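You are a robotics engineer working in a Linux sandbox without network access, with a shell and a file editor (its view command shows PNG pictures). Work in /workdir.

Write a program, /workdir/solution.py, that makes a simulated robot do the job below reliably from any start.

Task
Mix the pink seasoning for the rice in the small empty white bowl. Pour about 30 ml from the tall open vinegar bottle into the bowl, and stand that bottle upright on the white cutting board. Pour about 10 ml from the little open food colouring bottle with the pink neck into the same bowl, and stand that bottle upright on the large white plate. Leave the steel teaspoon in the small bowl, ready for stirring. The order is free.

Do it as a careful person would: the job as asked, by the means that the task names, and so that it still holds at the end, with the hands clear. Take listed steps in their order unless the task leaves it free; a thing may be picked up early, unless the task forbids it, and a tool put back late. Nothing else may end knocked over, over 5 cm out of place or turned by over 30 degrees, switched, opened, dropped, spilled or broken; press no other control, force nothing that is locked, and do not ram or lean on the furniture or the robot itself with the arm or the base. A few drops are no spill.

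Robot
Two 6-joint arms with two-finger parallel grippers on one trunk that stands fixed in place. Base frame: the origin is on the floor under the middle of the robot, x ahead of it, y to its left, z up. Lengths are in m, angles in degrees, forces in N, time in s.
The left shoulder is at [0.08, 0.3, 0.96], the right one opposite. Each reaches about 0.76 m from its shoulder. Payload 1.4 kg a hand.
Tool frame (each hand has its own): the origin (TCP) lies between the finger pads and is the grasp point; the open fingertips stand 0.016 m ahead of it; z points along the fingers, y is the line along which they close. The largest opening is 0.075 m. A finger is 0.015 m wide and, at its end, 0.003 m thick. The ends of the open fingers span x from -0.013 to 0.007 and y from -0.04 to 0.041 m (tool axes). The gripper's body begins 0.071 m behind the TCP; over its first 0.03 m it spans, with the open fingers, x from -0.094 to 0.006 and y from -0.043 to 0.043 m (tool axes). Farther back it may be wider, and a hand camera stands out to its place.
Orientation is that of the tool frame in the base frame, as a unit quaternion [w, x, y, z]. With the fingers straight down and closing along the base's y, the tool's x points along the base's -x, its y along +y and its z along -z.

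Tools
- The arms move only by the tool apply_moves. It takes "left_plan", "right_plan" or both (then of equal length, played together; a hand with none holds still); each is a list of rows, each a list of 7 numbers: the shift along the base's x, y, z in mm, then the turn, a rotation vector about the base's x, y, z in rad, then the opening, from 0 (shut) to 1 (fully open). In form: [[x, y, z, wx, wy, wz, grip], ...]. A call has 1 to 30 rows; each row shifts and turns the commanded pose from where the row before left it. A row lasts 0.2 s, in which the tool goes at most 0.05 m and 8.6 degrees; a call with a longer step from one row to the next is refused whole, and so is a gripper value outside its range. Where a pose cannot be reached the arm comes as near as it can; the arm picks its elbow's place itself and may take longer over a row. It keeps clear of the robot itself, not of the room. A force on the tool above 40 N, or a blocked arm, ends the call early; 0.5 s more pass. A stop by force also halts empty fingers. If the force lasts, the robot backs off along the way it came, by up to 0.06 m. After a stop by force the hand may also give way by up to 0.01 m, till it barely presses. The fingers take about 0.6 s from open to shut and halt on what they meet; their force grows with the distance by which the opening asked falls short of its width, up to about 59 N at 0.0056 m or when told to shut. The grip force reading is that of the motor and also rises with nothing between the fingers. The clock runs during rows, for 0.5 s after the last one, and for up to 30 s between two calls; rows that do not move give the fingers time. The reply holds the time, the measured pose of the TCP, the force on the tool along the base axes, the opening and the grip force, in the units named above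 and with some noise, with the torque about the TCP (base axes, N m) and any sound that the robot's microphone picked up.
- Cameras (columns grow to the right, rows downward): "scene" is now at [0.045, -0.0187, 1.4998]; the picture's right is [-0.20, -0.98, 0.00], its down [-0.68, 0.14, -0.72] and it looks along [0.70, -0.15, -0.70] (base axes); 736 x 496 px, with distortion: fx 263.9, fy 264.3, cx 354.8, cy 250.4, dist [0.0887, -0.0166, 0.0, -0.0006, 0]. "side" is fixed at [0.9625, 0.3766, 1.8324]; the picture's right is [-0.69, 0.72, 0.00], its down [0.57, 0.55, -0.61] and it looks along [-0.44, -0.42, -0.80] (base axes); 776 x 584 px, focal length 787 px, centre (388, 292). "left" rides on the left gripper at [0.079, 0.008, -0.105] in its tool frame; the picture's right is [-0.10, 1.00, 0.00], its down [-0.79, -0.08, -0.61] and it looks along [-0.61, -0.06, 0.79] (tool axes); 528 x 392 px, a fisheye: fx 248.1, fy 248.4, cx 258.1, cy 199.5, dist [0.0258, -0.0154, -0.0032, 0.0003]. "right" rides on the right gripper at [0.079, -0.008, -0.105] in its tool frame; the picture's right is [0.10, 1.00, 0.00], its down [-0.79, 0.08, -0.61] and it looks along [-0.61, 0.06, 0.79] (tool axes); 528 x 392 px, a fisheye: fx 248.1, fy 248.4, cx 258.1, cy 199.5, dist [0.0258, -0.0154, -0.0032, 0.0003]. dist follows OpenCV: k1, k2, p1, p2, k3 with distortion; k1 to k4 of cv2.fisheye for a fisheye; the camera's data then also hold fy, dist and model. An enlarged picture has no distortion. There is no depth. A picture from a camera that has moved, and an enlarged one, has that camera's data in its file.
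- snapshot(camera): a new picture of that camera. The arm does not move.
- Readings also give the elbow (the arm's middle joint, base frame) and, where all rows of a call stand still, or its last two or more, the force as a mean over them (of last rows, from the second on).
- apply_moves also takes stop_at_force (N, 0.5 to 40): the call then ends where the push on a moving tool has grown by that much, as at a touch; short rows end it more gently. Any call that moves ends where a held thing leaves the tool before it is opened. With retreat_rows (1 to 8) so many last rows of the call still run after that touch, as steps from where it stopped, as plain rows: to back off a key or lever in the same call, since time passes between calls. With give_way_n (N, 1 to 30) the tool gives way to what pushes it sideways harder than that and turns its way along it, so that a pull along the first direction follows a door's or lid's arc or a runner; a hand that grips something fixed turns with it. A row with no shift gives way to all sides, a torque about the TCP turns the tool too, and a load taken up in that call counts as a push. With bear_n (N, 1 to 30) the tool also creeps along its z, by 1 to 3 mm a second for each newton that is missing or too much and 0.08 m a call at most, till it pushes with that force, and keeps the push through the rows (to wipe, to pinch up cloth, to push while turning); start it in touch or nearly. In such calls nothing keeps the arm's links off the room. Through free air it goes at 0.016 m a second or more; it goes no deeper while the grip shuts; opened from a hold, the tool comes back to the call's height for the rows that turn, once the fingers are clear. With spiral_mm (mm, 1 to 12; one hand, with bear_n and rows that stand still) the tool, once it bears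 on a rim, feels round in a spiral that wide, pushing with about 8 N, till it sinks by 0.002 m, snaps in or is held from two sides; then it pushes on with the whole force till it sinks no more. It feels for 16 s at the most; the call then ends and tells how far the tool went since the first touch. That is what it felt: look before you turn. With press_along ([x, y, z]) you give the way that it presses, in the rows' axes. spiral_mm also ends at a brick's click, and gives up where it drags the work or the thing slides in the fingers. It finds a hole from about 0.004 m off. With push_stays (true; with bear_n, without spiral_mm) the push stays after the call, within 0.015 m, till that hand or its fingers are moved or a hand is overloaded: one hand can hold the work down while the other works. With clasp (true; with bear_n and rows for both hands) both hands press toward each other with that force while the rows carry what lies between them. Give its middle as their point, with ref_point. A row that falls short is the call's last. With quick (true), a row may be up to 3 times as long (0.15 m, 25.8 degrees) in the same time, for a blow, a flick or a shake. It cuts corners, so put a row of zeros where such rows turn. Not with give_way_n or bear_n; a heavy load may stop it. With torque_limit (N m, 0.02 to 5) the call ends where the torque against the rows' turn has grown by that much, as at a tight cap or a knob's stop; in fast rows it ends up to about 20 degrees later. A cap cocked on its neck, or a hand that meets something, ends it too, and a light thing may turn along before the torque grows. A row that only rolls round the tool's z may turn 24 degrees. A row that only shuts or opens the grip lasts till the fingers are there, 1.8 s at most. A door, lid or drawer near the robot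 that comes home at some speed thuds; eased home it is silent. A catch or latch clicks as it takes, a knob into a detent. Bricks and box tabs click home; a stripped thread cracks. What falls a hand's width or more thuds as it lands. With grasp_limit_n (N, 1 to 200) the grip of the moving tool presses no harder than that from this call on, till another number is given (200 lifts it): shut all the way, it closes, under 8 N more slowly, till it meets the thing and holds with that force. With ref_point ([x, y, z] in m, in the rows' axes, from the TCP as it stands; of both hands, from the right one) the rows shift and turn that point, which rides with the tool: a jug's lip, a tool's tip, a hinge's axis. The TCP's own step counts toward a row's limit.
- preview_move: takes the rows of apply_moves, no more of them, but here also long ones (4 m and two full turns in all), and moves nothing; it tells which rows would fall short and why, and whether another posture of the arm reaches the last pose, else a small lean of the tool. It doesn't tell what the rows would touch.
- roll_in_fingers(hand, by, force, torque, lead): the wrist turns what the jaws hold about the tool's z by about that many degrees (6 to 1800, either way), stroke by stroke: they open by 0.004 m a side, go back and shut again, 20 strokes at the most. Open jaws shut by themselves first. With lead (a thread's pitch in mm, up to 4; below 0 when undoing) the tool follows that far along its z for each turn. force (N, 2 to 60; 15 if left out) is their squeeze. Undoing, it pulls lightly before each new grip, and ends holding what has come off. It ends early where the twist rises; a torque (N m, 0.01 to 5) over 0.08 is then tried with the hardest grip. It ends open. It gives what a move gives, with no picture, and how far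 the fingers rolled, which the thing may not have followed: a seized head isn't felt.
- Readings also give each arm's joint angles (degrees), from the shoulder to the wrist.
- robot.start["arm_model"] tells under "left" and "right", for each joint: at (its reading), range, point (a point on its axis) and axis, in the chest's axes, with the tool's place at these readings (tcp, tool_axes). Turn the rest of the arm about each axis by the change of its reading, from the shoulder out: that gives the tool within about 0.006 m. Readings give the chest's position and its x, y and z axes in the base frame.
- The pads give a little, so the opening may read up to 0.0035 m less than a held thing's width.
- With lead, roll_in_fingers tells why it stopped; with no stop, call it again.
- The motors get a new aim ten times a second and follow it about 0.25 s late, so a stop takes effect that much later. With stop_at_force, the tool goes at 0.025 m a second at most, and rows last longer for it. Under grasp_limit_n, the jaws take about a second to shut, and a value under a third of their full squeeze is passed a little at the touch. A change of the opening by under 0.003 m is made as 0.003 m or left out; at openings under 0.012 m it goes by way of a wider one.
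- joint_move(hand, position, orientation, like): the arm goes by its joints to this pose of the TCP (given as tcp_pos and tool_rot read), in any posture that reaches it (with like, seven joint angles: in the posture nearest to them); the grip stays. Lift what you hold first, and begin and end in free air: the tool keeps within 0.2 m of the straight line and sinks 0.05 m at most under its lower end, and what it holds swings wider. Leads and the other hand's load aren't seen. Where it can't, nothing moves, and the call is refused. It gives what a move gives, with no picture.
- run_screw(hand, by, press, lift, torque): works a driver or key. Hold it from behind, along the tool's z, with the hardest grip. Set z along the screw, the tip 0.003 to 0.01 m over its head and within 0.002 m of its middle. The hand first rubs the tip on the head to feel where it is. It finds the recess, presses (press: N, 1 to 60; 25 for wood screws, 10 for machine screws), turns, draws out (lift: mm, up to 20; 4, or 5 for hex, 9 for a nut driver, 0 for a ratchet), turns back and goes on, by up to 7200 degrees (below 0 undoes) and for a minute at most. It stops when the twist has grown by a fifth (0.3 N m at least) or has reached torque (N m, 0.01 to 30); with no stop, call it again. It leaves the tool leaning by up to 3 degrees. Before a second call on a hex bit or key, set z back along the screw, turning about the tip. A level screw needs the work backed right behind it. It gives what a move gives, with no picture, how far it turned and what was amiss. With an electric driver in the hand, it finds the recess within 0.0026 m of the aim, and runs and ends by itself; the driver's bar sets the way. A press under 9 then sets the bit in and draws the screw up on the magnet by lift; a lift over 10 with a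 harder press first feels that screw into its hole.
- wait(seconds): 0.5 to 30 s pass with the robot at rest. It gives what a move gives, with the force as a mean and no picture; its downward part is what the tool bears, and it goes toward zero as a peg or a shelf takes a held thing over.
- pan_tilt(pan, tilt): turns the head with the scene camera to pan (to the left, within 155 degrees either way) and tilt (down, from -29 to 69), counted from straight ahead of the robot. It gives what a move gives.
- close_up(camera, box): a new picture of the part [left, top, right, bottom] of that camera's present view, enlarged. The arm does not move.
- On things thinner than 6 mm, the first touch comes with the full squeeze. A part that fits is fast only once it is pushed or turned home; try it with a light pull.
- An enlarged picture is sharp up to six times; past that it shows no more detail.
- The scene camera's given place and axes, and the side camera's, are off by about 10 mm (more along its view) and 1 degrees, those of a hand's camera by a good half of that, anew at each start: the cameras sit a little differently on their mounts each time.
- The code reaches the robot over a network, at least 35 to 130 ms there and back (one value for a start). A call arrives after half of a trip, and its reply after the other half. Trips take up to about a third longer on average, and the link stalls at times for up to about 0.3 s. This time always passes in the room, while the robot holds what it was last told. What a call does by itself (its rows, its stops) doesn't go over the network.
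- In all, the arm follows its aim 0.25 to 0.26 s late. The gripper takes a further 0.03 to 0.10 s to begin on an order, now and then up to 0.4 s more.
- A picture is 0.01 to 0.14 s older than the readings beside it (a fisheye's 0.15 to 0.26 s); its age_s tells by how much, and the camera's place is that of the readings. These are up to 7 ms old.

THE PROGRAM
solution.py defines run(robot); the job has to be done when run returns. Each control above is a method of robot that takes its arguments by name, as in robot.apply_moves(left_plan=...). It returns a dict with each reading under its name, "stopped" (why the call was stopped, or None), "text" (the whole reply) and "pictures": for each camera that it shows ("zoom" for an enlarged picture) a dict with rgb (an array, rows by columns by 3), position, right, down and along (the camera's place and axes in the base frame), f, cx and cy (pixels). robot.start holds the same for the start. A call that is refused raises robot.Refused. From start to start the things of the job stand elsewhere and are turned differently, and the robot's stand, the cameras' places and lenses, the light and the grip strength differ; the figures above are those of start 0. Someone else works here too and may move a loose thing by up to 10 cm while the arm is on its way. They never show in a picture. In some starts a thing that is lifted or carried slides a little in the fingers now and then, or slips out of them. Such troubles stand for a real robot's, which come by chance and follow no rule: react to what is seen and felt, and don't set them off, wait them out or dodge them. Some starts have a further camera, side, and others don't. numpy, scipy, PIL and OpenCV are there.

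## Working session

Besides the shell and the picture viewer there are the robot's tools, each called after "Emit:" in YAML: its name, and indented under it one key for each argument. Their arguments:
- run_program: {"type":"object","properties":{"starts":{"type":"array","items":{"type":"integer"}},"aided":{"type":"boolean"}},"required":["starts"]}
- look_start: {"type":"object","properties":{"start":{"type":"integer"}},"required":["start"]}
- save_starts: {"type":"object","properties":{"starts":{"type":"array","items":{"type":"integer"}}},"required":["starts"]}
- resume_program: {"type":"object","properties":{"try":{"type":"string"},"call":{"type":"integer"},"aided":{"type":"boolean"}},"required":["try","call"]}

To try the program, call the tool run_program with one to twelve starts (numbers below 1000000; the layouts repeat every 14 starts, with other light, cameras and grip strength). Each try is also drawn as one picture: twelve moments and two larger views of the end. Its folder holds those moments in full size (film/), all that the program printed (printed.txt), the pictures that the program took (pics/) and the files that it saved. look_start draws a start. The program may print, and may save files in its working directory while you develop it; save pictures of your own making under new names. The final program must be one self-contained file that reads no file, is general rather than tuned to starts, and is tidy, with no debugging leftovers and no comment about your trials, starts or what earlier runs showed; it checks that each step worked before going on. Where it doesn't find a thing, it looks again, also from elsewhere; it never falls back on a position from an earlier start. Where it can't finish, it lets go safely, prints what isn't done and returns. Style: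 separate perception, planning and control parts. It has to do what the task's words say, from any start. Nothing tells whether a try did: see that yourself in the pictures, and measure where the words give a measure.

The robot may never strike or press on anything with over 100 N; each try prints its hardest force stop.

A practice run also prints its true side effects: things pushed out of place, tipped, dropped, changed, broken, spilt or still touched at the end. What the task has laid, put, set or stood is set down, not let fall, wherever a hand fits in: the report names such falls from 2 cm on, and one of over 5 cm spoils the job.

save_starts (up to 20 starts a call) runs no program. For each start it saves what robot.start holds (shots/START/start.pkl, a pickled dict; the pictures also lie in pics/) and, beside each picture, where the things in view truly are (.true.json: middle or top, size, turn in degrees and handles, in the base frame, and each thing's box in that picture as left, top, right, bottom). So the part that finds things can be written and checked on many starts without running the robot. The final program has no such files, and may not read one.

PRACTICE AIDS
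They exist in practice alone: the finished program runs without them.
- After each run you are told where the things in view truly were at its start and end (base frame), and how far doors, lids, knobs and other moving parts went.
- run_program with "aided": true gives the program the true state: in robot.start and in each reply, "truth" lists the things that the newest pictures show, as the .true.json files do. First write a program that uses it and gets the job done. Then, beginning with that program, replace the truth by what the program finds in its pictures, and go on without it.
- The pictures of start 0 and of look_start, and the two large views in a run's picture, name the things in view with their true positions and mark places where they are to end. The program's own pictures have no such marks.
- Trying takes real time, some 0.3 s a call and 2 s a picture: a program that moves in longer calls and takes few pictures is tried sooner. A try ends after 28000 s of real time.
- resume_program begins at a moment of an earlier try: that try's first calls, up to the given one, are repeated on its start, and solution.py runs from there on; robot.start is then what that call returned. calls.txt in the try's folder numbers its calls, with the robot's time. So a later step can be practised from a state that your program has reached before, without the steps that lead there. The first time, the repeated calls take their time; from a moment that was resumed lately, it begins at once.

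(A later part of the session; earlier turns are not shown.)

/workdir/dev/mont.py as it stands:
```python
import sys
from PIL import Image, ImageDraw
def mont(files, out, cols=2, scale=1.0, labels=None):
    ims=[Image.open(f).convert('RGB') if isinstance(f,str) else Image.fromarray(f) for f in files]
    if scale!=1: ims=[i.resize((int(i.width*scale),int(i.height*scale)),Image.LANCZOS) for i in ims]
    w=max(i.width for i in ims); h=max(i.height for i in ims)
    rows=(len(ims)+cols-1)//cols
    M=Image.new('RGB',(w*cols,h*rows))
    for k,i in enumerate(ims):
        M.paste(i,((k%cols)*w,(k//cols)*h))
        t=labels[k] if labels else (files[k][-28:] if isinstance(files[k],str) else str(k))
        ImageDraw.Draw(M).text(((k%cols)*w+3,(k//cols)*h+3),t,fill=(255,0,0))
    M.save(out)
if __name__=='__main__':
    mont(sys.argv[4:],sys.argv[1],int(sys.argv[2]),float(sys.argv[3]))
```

View /workdir/view/a.png

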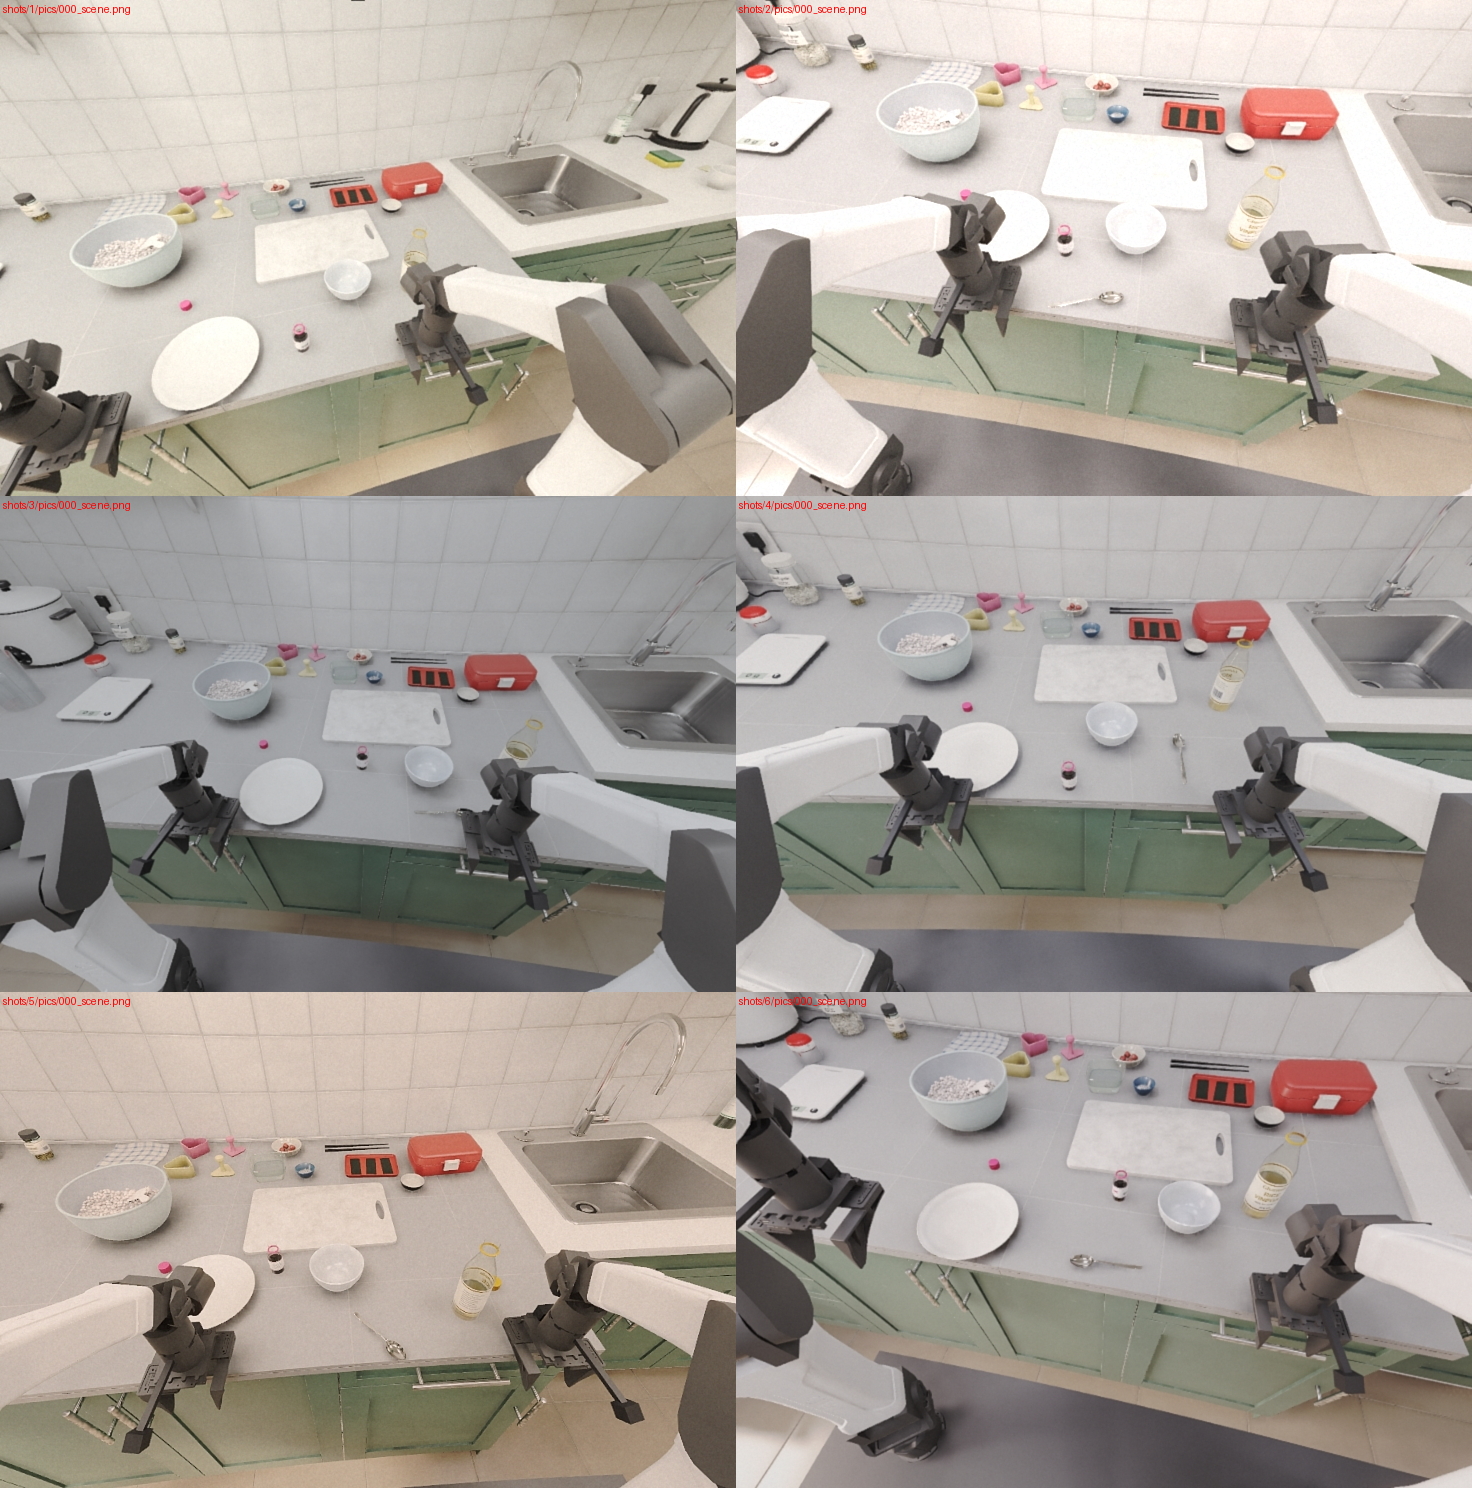

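View /workdir/view/b.png

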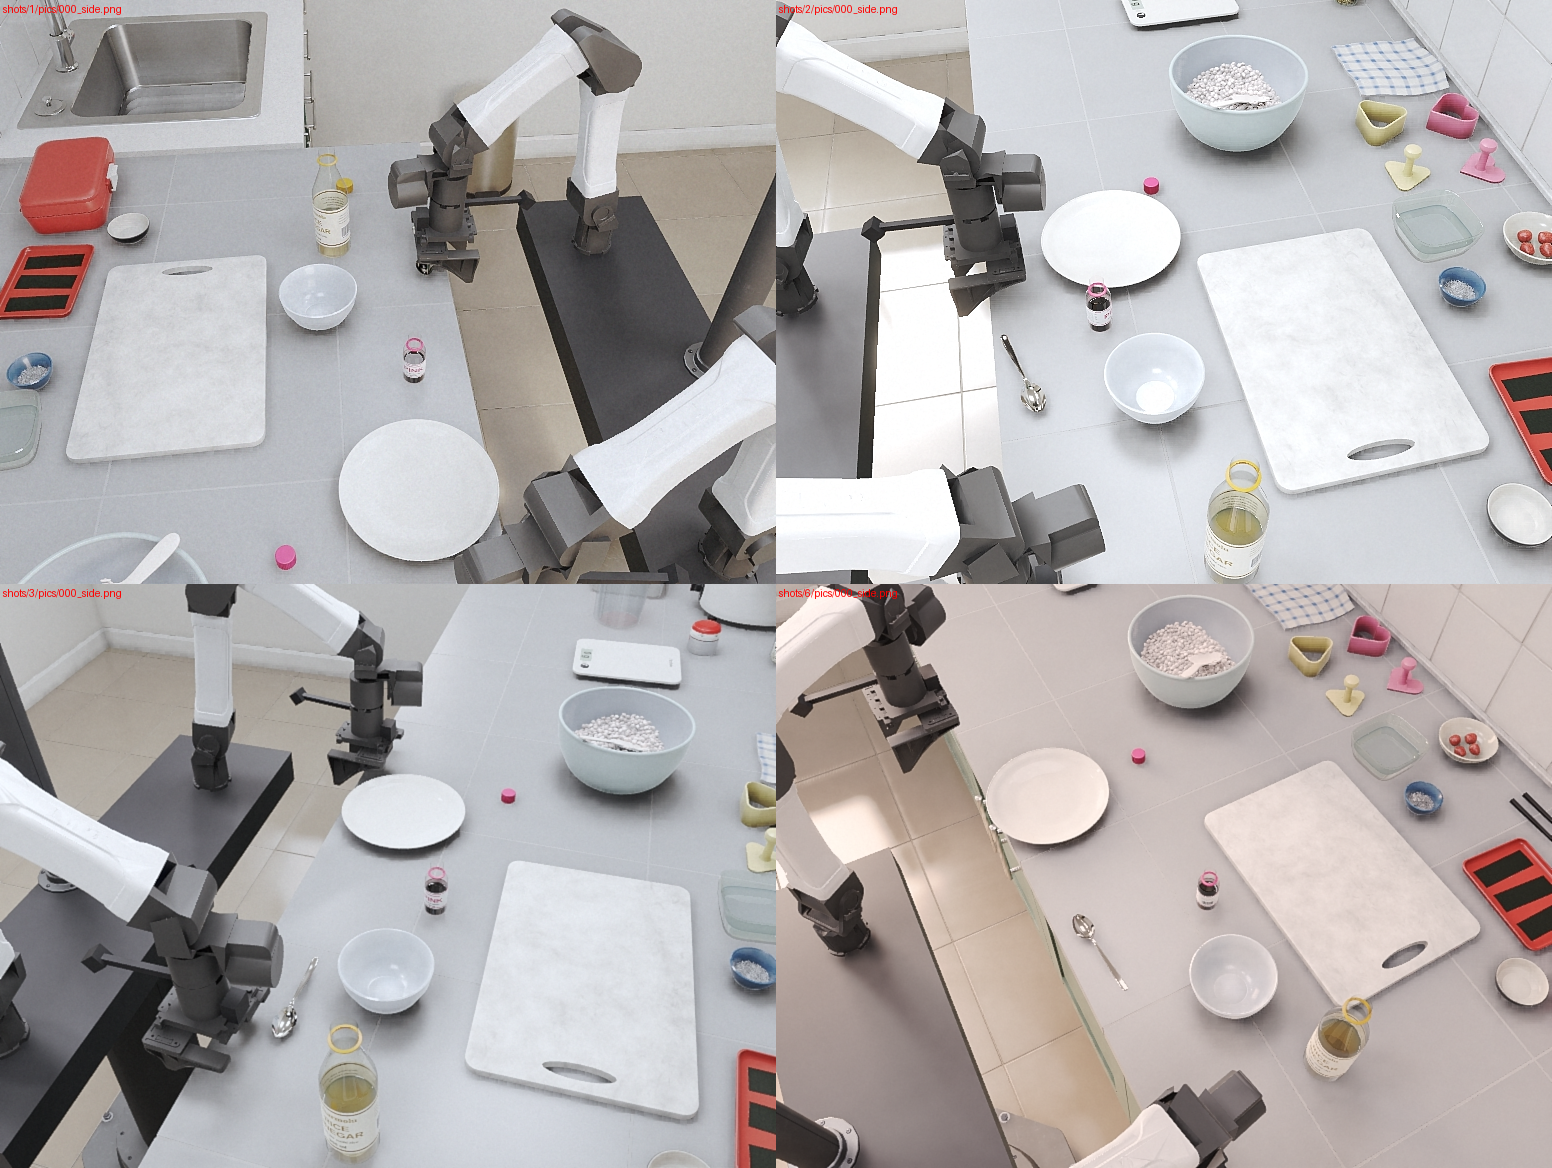

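```bash
cd /workdir; cat > solution.py <<'E'
import numpy as np, cv2, pickle, os
def proj(p, X):
    R=np.array([p['right'],p['down'],p['along']]); v=R@(np.array(X)-p['position'])
    K=np.array([[p['f'],0,p['cx']],[0,p.get('fy',p['f']),p['cy']],[0,0,1]])
    d=np.array(p.get('dist',np.zeros(5)),float)
    return cv2.projectPoints(v[None],np.zeros(3),np.zeros(3),K,d)[0].ravel()
def run(robot):
    print(os.getcwd(), [a for a in dir(robot) if not a.startswith('_')])
    print(robot.start.keys()); print(robot.start['truth'])
    row=[0,0,30,0,0,0,1]
    r=robot.apply_moves(left_plan=[row]*6,right_plan=[row]*6)
    print(r['text']); print(r.keys(), r['pictures'].keys())
    r=robot.apply_moves(left_plan=[[-10,25,0,0,0,0,1]]*8,right_plan=[[-10,-25,0,0,0,0,1]]*8)
    print(r['text'])
    r=robot.pan_tilt(pan=0,tilt=50)
    print(r['text'], r['pictures'].keys())
    r=robot.snapshot(camera='scene'); print(r['text']); sc=r['pictures']['scene']
    T={t['name']:t for t in r['truth']['things'] if 'centre' in t} if isinstance(r['truth'],dict) else {t['name']:t for t in r['truth'] if 'centre' in t}
    sd=robot.start['pictures']['side']
    for n in ['rice vinegar bottle','small rice bowl','food colouring bottle','teaspoon']:
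        for cam,p,h in (('scene',sc,45),('side',sd,75)):
            u=proj(p,T[n]['centre'])
            z=robot.close_up(camera=cam,box=[int(u[0]-h),int(u[1]-h),int(u[0]+h),int(u[1]+h)])
            print(z['text'],{k:(v.shape if k=='rgb' else v) for k,v in z['pictures']['zoom'].items()})
    print(robot.preview_move(right_plan=[[300,300,0,0,-1.0,0,1],[300,0,0,0,0,0,1]]))
E
```

```text
(no output)
```

Emit:
run_program:
  starts: [2]
  aided: true

```text
start 2: the program crashed; ended at 6 s after 6 calls; force stops 0; side effects: none; picture: runs/002_start2/film.png
truly, at the start (base frame, m): rice vinegar bottle middle [0.568, -0.224, 0.999], turned -75.0 degrees; small rice bowl middle [0.529, -0.008, 0.93], turned -125.0 degrees; board top [0.765, 0.03, 0.911], turned -88.0 degrees; food colouring bottle middle [0.482, 0.126, 0.943], turned 71.0 degrees; serving plate top [0.52, 0.27, 0.906], turned -90.0 degrees; teaspoon middle [0.372, 0.066, 0.907], turned -75.0 degrees; serving plate middle [0.52, 0.27, 0.91], turned -90.0 degrees; vinegar cap middle [0.5, -0.35, 0.908], turned -90.0 degrees; right unit drawer middle [0.577, -0.25, 0.78], slid to 0.0 (shut 0.0, open 0.475); colouring cap middle [0.6, 0.38, 0.908], turned -90.0 degrees; right middle cupboard door middle [0.379, 0.226, 0.51], turned to 0.0 degrees (shut 0.0, open 108.0)
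truly, at the end (base frame, m): rice vinegar bottle middle [0.568, -0.224, 0.999], turned -75.0 degrees; small rice bowl middle [0.529, -0.008, 0.93], turned -125.0 degrees; board top [0.765, 0.03, 0.911], turned -88.0 degrees; food colouring bottle middle [0.482, 0.126, 0.943], turned 71.0 degrees; serving plate top [0.52, 0.27, 0.906], turned -90.0 degrees; teaspoon middle [0.372, 0.066, 0.907], turned -75.0 degrees; vinegar cap middle [0.5, -0.35, 0.908], turned -90.0 degrees; serving plate middle [0.52, 0.27, 0.91], turned -90.0 degrees; colouring cap middle [0.6, 0.38, 0.908], turned -90.0 degrees
truly, parts that move: right unit drawer slides from 0 (shut) to 475 (open) mm: 0 at the start, 0 to 0 on the way, 0 at the end; right middle cupboard door turns from 0 (shut) to 108 (open) degrees: 0 at the start, 0 to 0 on the way, 0 at the end
186, 0.443, 1.0325]
left_tool_rot: [0.0, -0.002, 1.0, -0.004]
left_force: [2.2, 0.0, 0.1]
left_moment: [0.02, 0.1, 0.07]
left_width: 0.075
left_gripper_force: 0.0
left_joint angles: [-35.5, -4.0, 0.0, 96.4, 87.8, 89.7, -35.3]
left_elbow: [0.0609, 0.301, 1.2231]
right_tcp_pos: [0.2181, -0.4447, 1.0339]
right_tool_rot: [-0.002, 0.001, 1.0, -0.006]
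right_force: [-2.3, 2.2, -4.1]
right_moment: [-0.05, 0.02, -0.05]
right_width: 0.075
right_gripper_force: 0.0
right_joint angles: [-35.2, -4.2, 0.0, 96.4, 87.6, 90.7, -35.1]
right_elbow: [0.0601, -0.3001, 1.2231]
left joints allow a turn about the tool's z of: [0.0, -90.0]
right joints allow a turn about the tool's z of: [120.0, -40.0]
chest position: [0.0001, 0.0001, 0.9599]
chest axes: [[1.0, 0.0, 0.0], [0.0, 1.0, 0.0], [0.0, 0.0, 1.0]]
head pan, tilt: [9.0, 51.7]
time: 5.3
left_tcp_pos: [0.2186, 0.443, 1.0325]
left_tool_rot: [0.0, -0.002, 1.0, -0.004]
left_force: [-0.6, -2.3, -0.5]
left_moment: [0.04, 0.02, 0.03]
left_width: 0.075
left_gripper_force: 0.1
left_joint angles: [-35.5, -4.0, 0.0, 96.4, 87.8, 89.7, -35.2]
left_elbow: [0.0609, 0.301, 1.2231]
right_tcp_pos: [0.2183, -0.4449, 1.0343]
right_tool_rot: [-0.001, 0.0, 1.0, -0.006]
right_force: [-1.9, 2.0, -2.1]
right_moment: [-0.06, 0.03, -0.04]
right_width: 0.075
right_gripper_force: 0.0
right_joint angles: [-35.2, -4.2, 0.0, 96.3, 87.7, 90.7, -35.1]
right_elbow: [0.061, -0.3001, 1.2229]
chest position: [0.0001, 0.0001, 0.9599]
chest axes: [[1.0, 0.0, 0.0], [0.0, 1.0, 0.0], [0.0, 0.0, 1.0]]
head pan, tilt: [0.0, 50.0] dict_keys([])
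taken
5.60 times; it has an f, cx and cy of its own {'position': array([ 0.0406, -0.    ,  1.4905]), 'right': array([-9.e-04, -1.e+00,  0.e+00]), 'down': array([-7.664e-01,  7.000e-04, -6.424e-01]), 'along': array([ 6.424e-01, -6.000e-04, -7.664e-01]), 'f': 2007.0, 'cx': -252.4, 'cy': 501.3, 'age_s': 0.042, 'rgb': (499, 736, 3)}
Traceback (most recent call last):
  File "solution.py", line 23, in run
    z=robot.close_up(camera=cam,box=[int(u[0]-h),int(u[1]-h),int(u[0]+h),int(u[1]+h)])
Refused: 593 is not a number from 0 to 584
```

```bash
cd /workdir; ls -R runs | head -50; cat runs/002_start2/calls.txt; head -c 1500 runs/002_start2/printed.txt
python3 - <<'E'
s=open('solution.py').read()
s=s.replace("u=proj(p,T[n]['centre'])","u=proj(p,T[n]['centre']); H,W=p['rgb'].shape[:2]; u=np.clip(u,[h*1.5,h],[W-h*1.5,H-h])").replace("int(u[0]-h)","int(u[0]-h*1.45)").replace("int(u[0]+h)","int(u[0]+h*1.45)")
open('solution.py','w').write(s)
E
```

```text
runs:
002_start2

runs/002_start2:
calls.txt
film
film.png
pics
printed.txt
solution.py

runs/002_start2/film:
00_0s.png
01_0s.png
02_5s.png
03_5s.png
04_5s.png
05_5s.png
06_5s.png
07_5s.png
08_5s.png
09_5s.png
10_6s.png
11_6s.png

runs/002_start2/pics:
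000_left.json
000_left.png
000_right.json
000_right.png
000_scene.json
000_scene.png
000_side.json
000_side.png
005_scene.json
005_scene.png
006_zoom.json
006_zoom.png
1 1.8 s apply_moves
2 4.1 s apply_moves
3 5.3 s pan_tilt
4 5.4 s snapshot
5 5.5 s close_up
/workdir/runs/002_start2 ['Refused', 'start']
dict_keys(['stopped', 'text', 'time', 'left_tcp_pos', 'left_tool_rot', 'left_force', 'left_moment', 'left_width', 'left_gripper_force', 'left_joint angles', 'left_elbow', 'right_tcp_pos', 'right_tool_rot', 'right_force', 'right_moment', 'right_width', 'right_gripper_force', 'right_joint angles', 'right_elbow', 'chest position', 'chest axes', 'head pan, tilt', 'truth', 'pictures', 'arm_model'])
[{'name': 'rice vinegar bottle', 'centre': [0.568, -0.224, 0.999], 'size': [0.058, 0.058, 0.198], 'yaw': -75.0, 'tilt': 0, 'foot_top_z': [0.9, 1.098]}, {'name': 'small rice bowl', 'centre': [0.529, -0.008, 0.93], 'size': [0.118, 0.115, 0.061], 'yaw': -125.0, 'tilt': 0, 'foot_top_z': [0.9, 0.961]}, {'name': 'board', 'top': [0.765, 0.03, 0.911], 'size': [0.35, 0.234], 'yaw': -88.0}, {'name': 'food colouring bottle', 'centre': [0.482, 0.126, 0.943], 'size': [0.032, 0.032, 0.086], 'yaw': 71.0, 'tilt': 0, 'foot_top_z': [0.9, 0.986]}, {'name': 'serving plate', 'top': [0.52, 0.27, 0.906], 'size': [0.117, 0.117], 'yaw': -90.0}, {'name': 'teaspoon', 'centre': [0.372, 0.066, 0.907], 'size': [0.14, 0.029, 0.014], 'yaw': -75.0, 'tilt': 0, 'foot_top_z': [0.9, 0.914], 'handles': [[0.367, 0.085, 0.907]]}, {'name': 'serving plate', 'centre': [0.52, 0.27, 0.91], 'size': [0.2, 0.197, 0.02], 'yaw': -90.0, 'tilt': 0, 'foot_top_z': [0.9, 0.92]}, {'name': 'vinegar cap', 'centre': [0.5, -0.35, 0.908], 'size': [0.032, 0.032, 0.016], 'yaw': -90.0, 'tilt': 0, 'foot_t
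```

Emit:
run_program:
  starts: [3]
  aided: true

```text
start 3: the program ran to its end; ended at 6 s after 13 calls; force stops 0; side effects: none; picture: runs/003_start3/film.png
truly, at the start (base frame, m): rice vinegar bottle middle [0.547, -0.33, 0.999], turned -12.0 degrees; small rice bowl middle [0.524, -0.128, 0.93], turned 158.0 degrees; board top [0.765, -0.02, 0.911], turned -88.0 degrees; food colouring bottle middle [0.546, 0.04, 0.943], turned -7.0 degrees; serving plate top [0.445, 0.232, 0.906], turned 112.0 degrees; teaspoon middle [0.418, -0.164, 0.907], turned -89.0 degrees; serving plate middle [0.445, 0.232, 0.91], turned 112.0 degrees; vinegar cap middle [0.5, -0.4, 0.908], turned -90.0 degrees; right unit drawer middle [0.577, -0.3, 0.78], slid to 0.0 (shut 0.0, open 0.475); colouring cap middle [0.6, 0.33, 0.908], turned -90.0 degrees; right middle cupboard door middle [0.379, 0.176, 0.51], turned to 0.0 degrees (shut 0.0, open 108.0)
truly, at the end (base frame, m): rice vinegar bottle middle [0.547, -0.33, 0.999], turned -12.0 degrees; small rice bowl middle [0.524, -0.128, 0.93], turned 158.0 degrees; board top [0.765, -0.02, 0.911], turned -88.0 degrees; food colouring bottle middle [0.546, 0.04, 0.943], turned -7.0 degrees; serving plate top [0.445, 0.232, 0.906], turned 112.0 degrees; teaspoon middle [0.418, -0.164, 0.907], turned -89.0 degrees; vinegar cap middle [0.5, -0.4, 0.908], turned -90.0 degrees; serving plate middle [0.445, 0.232, 0.91], turned 112.0 degrees; colouring cap middle [0.6, 0.33, 0.908], turned -90.0 degrees; right unit drawer middle [0.577, -0.3, 0.78], slid to 0.0 (shut 0.0, open 0.475)
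truly, parts that move: right unit drawer slides from 0 (shut) to 475 (open) mm: 0 at the start, 0 to 0 on the way, 0 at the end; right middle cupboard door turns from 0 (shut) to 108 (open) degrees: 0 at the start, 0 to 0 on the way, 0 at the end
along': array([-0.2174,  0.7201, -0.659 ]), 'f': 2689.8, 'cx': 227.8, 'cy': 242.2, 'age_s': 0.022, 'rgb': (584, 776, 3)}
5.59 times; it has an f, cx and cy of its own {'position': array([4.0800e-02, 1.0000e-04, 1.4906e+00]), 'right': array([ 0.0012, -1.    ,  0.    ]), 'down': array([-0.7657, -0.0009, -0.6432]), 'along': array([ 0.6432,  0.0008, -0.7657]), 'f': 1600.0, 'cx': -7.2, 'cy': 52.3, 'age_s': 0.051, 'rgb': (499, 736, 3)}
3.58 times; it has an f, cx and cy of its own {'position': array([ 0.7098, -0.72  ,  1.6489]), 'right': array([0.9573, 0.2891, 0.    ]), 'down': array([ 0.1905, -0.6308, -0.7522]), 'along': array([-0.2174,  0.7201, -0.659 ]), 'f': 2702.2, 'cx': 725.9, 'cy': -137.1, 'age_s': 0.025, 'rgb': (584, 776, 3)}
{'stopped': None, 'text': 'right hand would fall short: row 2 (row 2: the arm is stretched; short by 0.167 m and 0.0 degrees; no clear posture reaches the last pose from here)', 'right hand would fall short': 'row 2 (row 2: the arm is stretched; short by 0.167 m and 0.0 degrees; no clear posture reaches the last pose from here)', 'truth': [{'name': 'rice vinegar bottle', 'centre': [0.547, -0.33, 0.999], 'size': [0.058, 0.058, 0.198], 'yaw': -12.0, 'tilt': 0, 'foot_top_z': [0.9, 1.098]}, {'name': 'small rice bowl', 'centre': [0.524, -0.128, 0.93], 'size': [0.118, 0.115, 0.061], 'yaw': 158.0, 'tilt': 0, 'foot_top_z': [0.9, 0.961]}, {'name': 'board', 'top': [0.765, -0.02, 0.911], 'size': [0.35, 0.234], 'yaw': -88.0}, {'name': 'food colouring bottle', 'centre': [0.546, 0.04, 0.943], 'size': [0.032, 0.032, 0.086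], 'yaw': -7.0, 'tilt': 0, 'foot_top_z': [0.9, 0.986]}, {'name': 'serving plate', 'top': [0.445, 0.232, 0.906], 'size': [0.117, 0.117], 'yaw': 112.0}, {'name': 'teaspoon', 'centre': [0.418, -0.164, 0.907], 'size': [0.14, 0.029, 0.014], 'yaw': -89.0, 'tilt': 0, 'foot_top_z': [0.9, 0.914], 'handles': [[0.417, -0.145, 0.907]]}, {'name': 'vinegar cap', 'centre': [0.5, -0.4, 0.908], 'size': [0.032, 0.032, 0.016], 'yaw': -90.0, 'tilt': 0, 'foot_top_z': [0.9, 0.916]}, {'name': 'serving plate', 'centre': [0.445, 0.232, 0.91], 'size': [0.2, 0.197, 0.02], 'yaw': 112.0, 'tilt': 0, 'foot_top_z': [0.9, 0.92]}, {'name': 'colouring cap', 'centre': [0.6, 0.33, 0.908], 'size': [0.024, 0.024, 0.016], 'yaw': -90.0, 'tilt': 0, 'foot_top_z': [0.9, 0.916]}, {'name': 'right unit drawer', 'centre': [0.577, -0.3, 0.78], 'handles': [[0.332, -0.3, 0.797]], 'moves': 'slides', 'axis': [-1.0, 0.0, 0.0], 'now': 0.0, 'shut_open': [0.0, 0.475]}], 'pictures': {}}
```

```bash
cd /workdir; ls runs/003_start3/pics; python3 dev/mont.py view/a.png 2 1 runs/003_start3/pics/0{06,07,08,09,10,11}_zoom.png
```

```text
000_left.json
000_left.png
000_right.json
000_right.png
000_scene.json
000_scene.png
000_side.json
000_side.png
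004_scene.json
004_scene.png
005_zoom.json
005_zoom.png
006_zoom.json
006_zoom.png
007_zoom.json
007_zoom.png
008_zoom.json
008_zoom.png
009_zoom.json
009_zoom.png
010_zoom.json
010_zoom.png
011_zoom.json
011_zoom.png
012_zoom.json
012_zoom.png
```

View /workdir/view/a.png

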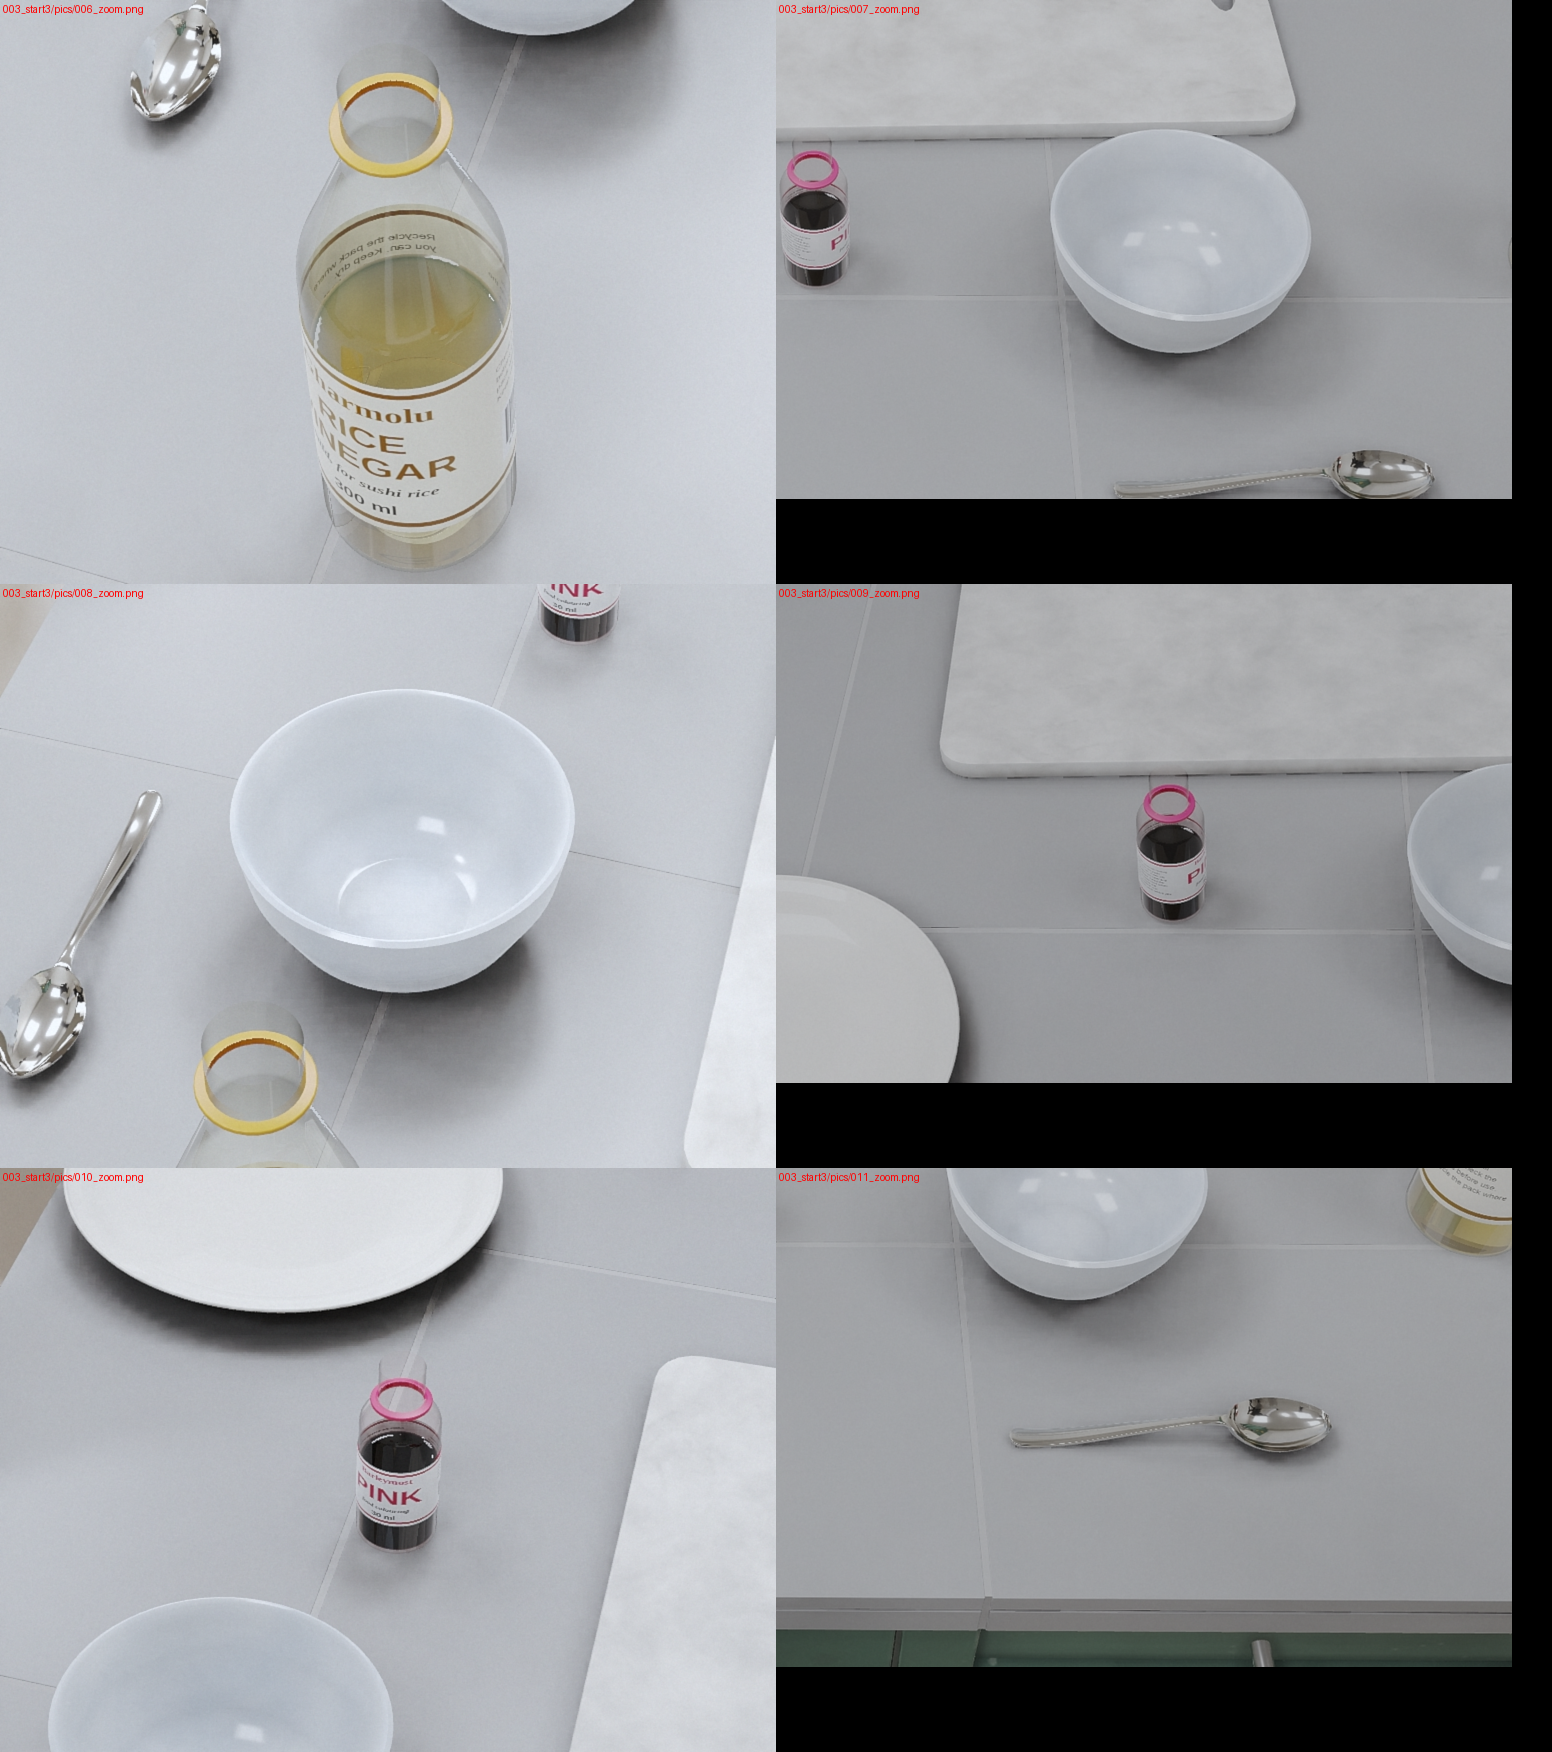

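```bash
cd /workdir; cat > dev/k0.py <<'E'
import pickle, numpy as np
from scipy.spatial.transform import Rotation as Rot
np.set_printoptions(precision=4,suppress=True,linewidth=150)
def fk(m,q):
    P=np.array(m['point']);A=np.array(m['axis']);R=np.eye(3);t=np.zeros(3);pts=[];axs=[]
    for i in range(7):
        p=R@P[i]+t;a=R@A[i];pts.append(p);axs.append(a)
        if i==2: continue
        Ri=Rot.from_rotvec(a/np.linalg.norm(a)*np.radians(q[i]-m['at'][i])).as_matrix()
        R=Ri@R;t=Ri@(t-p)+p
    return np.array(pts),np.array(axs),R@np.array(m['tcp'])+t,R@np.array(m['tool_axes']).T
for s in (0,6,13):
  d=pickle.load(open(f'shots/{s}/start.pkl','rb'))
  for h in ('left','right'):
    m=d['arm_model'][h]
    p,a,t,R=fk(m,[0,0,0,90,0,90,0])
    print(s,h);print(np.c_[p,a]);print(t);print(R)
E
python3 dev/k0.py; head -40 runs/003_start3/printed.txt | cut -c1-200
```

```text
0 left
[[ 0.06    0.3    -0.0409  0.      0.     -1.    ]
 [ 0.08    0.3     0.      0.0001  1.      0.    ]
 [ 0.08    0.3     0.      0.      0.      0.    ]
 [ 0.08    0.3     0.264   0.0001  1.      0.    ]
 [ 0.325   0.2999  0.324   0.0001  1.     -0.    ]
 [ 0.399   0.3     0.3635  0.0001 -0.      1.    ]
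 [ 0.4343  0.3     0.324  -1.      0.0001  0.0001]]
[0.5653 0.2999 0.2799]
[[-0.0001  0.0001  1.    ]
 [-0.      1.     -0.0001]
 [-1.      0.     -0.0001]]
0 right
[[ 0.06   -0.3    -0.0409  0.      0.      1.    ]
 [ 0.08   -0.3     0.      0.0001  1.      0.    ]
 [ 0.08   -0.3    -0.      0.      0.      0.    ]
 [ 0.08   -0.3     0.264   0.0001  1.     -0.    ]
 [ 0.325  -0.3     0.324   0.0001  1.      0.    ]
 [ 0.399  -0.3     0.3635 -0.      0.     -1.    ]
 [ 0.4343 -0.3     0.324   1.     -0.     -0.0001]]
[ 0.5653 -0.3     0.28  ]
[[-0.0001  0.      1.    ]
 [-0.0001  1.     -0.    ]
 [-1.0001 -0.     -0.0001]]
6 left
[[ 0.06    0.3    -0.0409  0.      0.     -1.    ]
 [ 0.08    0.3     0.      0.0001  1.      0.    ]
 [ 0.08    0.3     0.      0.      0.      0.    ]
 [ 0.08    0.2999  0.264   0.0001  1.     -0.    ]
 [ 0.325   0.3     0.324   0.0001  1.     -0.    ]
 [ 0.399   0.3     0.3634  0.0001 -0.      1.    ]
 [ 0.4343  0.3     0.324  -1.      0.0001  0.0001]]
[0.5654 0.2999 0.28  ]
[[-0.0001  0.0001  1.    ]
 [-0.      1.     -0.0001]
 [-1.     -0.     -0.0001]]
6 right
[[ 0.06   -0.3    -0.0409  0.      0.      1.    ]
 [ 0.08   -0.3     0.     -0.      1.      0.    ]
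 [ 0.08   -0.3    -0.      0.      0.      0.    ]
 [ 0.08   -0.3     0.264  -0.      1.      0.    ]
 [ 0.3251 -0.2999  0.324  -0.      1.      0.    ]
 [ 0.399  -0.3     0.3634  0.      0.     -1.    ]
 [ 0.4344 -0.3     0.324   1.      0.      0.    ]]
[ 0.5653 -0.3     0.2799]
[[ 0.0001 -0.      1.    ]
 [-0.0001  1.      0.    ]
 [-1.     -0.0001  0.    ]]
13 left
[[ 0.06    0.3    -0.0409  0.      0.     -1.    ]
 [ 0.08    0.3    -0.      0.0001  1.      0.    ]
 [ 0.08    0.3    -0.      0.      0.      0.    ]
 [ 0.08    0.2999  0.264   0.0001  1.     -0.    ]
 [ 0.3249  0.2999  0.3241  0.0001  1.      0.    ]
 [ 0.3989  0.3     0.3636 -0.0001  0.0001  1.    ]
 [ 0.4342  0.3     0.3241 -1.      0.0002 -0.0001]]
[0.5653 0.3    0.2802]
[[ 0.0002  0.0001  1.    ]
 [-0.0001  1.     -0.0002]
 [-1.     -0.0001  0.0001]]
13 right
[[ 0.06   -0.3    -0.0409  0.      0.      1.    ]
 [ 0.08   -0.3     0.     -0.0001  1.      0.    ]
 [ 0.08   -0.3    -0.      0.      0.      0.    ]
 [ 0.0801 -0.3     0.264  -0.0001  1.     -0.    ]
 [ 0.325  -0.3     0.3239 -0.0001  1.      0.    ]
 [ 0.399  -0.3     0.3634 -0.0001 -0.     -1.    ]
 [ 0.4343 -0.3     0.3239  1.      0.0001 -0.0001]]
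[ 0.5653 -0.3     0.2799]
[[-0.     -0.0001  1.    ]
 [ 0.      1.      0.0001]
 [-1.      0.     -0.0001]]
/workdir/runs/003_start3 ['Refused', 'start']
dict_keys(['stopped', 'text', 'time', 'left_tcp_pos', 'left_tool_rot', 'left_force', 'left_moment', 'left_width', 'left_gripper_force', 'left_joint angles', 'left_elbow', 'right_tcp_pos', 'right_tool_
[{'name': 'rice vinegar bottle', 'centre': [0.547, -0.33, 0.999], 'size': [0.058, 0.058, 0.198], 'yaw': -12.0, 'tilt': 0, 'foot_top_z': [0.9, 1.098]}, {'name': 'small rice bowl', 'centre': [0.524, -0.
time: 1.8
left_tcp_pos: [0.2934, 0.375, 1.0344]
left_tool_rot: [0.003, 0.006, 1.0, -0.002]
left_force: [-2.8, -1.5, -3.9]
left_moment: [0.02, 0.0, 0.02]
left_width: 0.075
left_gripper_force: 0.1
left_joint angles: [-15.2, 4.1, 0.0, 87.9, 87.7, 89.7, -15.9]
left_elbow: [0.0969, 0.3101, 1.223]
left hand out of reach, approached as far as the arm can: row 6 (row 6: joint 4 at its end (1 is at the shoulder); short by 0.029 m and 0.0 degrees)
right_tcp_pos: [0.299, -0.2459, 1.0343]
right_tool_rot: [0.004, -0.001, 1.0, -0.001]
right_force: [-3.3, -1.1, -2.3]
right_moment: [-0.01, -0.02, 0.01]
right_width: 0.075
right_gripper_force: 0.0
right_joint angles: [10.9, 4.2, 0.0, 87.8, 87.5, 90.2, 10.9]
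right_elbow: [0.099, -0.2927, 1.2229]
right hand out of reach, approached as far as the arm can: row 6 (row 6: joint 4 at its end (1 is at the shoulder); short by 0.029 m and 0.0 degrees)
left joints allow a turn about the tool's z of: [100.0, -140.0]
right joints allow a turn about the tool's z of: [110.0, -130.0]
chest position: [0.0001, 0.0, 0.96]
chest axes: [[1.0, 0.0, 0.0], [0.0, 1.0, 0.0], [0.0, 0.0, 1.0]]
head pan, tilt: [4.7, 46.1]
dict_keys(['stopped', 'text', 'time', 'left_tcp_pos', 'left_tool_rot', 'left_force', 'left_moment', 'left_width', 'left_gripper_force', 'left_joint angles', 'left_elbow', 'left hand out of reach, appr
time: 3.6
left_tcp_pos: [0.2412, 0.4992, 1.0339]
left_tool_rot: [0.004, 0.005, 1.0, 0.003]
left_force: [-2.4, -1.7, -2.8]
left_moment: [0.03, 0.02, 0.04]
left_width: 0.075
left_gripper_force: 0.1
left_joint angles: [-41.5, 6.7, 0.0, 85.1, 87.6, 89.9, -42.0]
left_elbow: [0.0982, 0.3341, 1.222]
left hand out of reach, approached as far as the arm can: row 6 (row 6: joint 4 at its end (1 is at the shoulder); short by 0.028 m and 0.0 degrees)
right_tcp_pos: [0.2415, -0.3949, 1.0344]
right_tool_rot: [0.001, 0.0, 1.0, -0.004]
```

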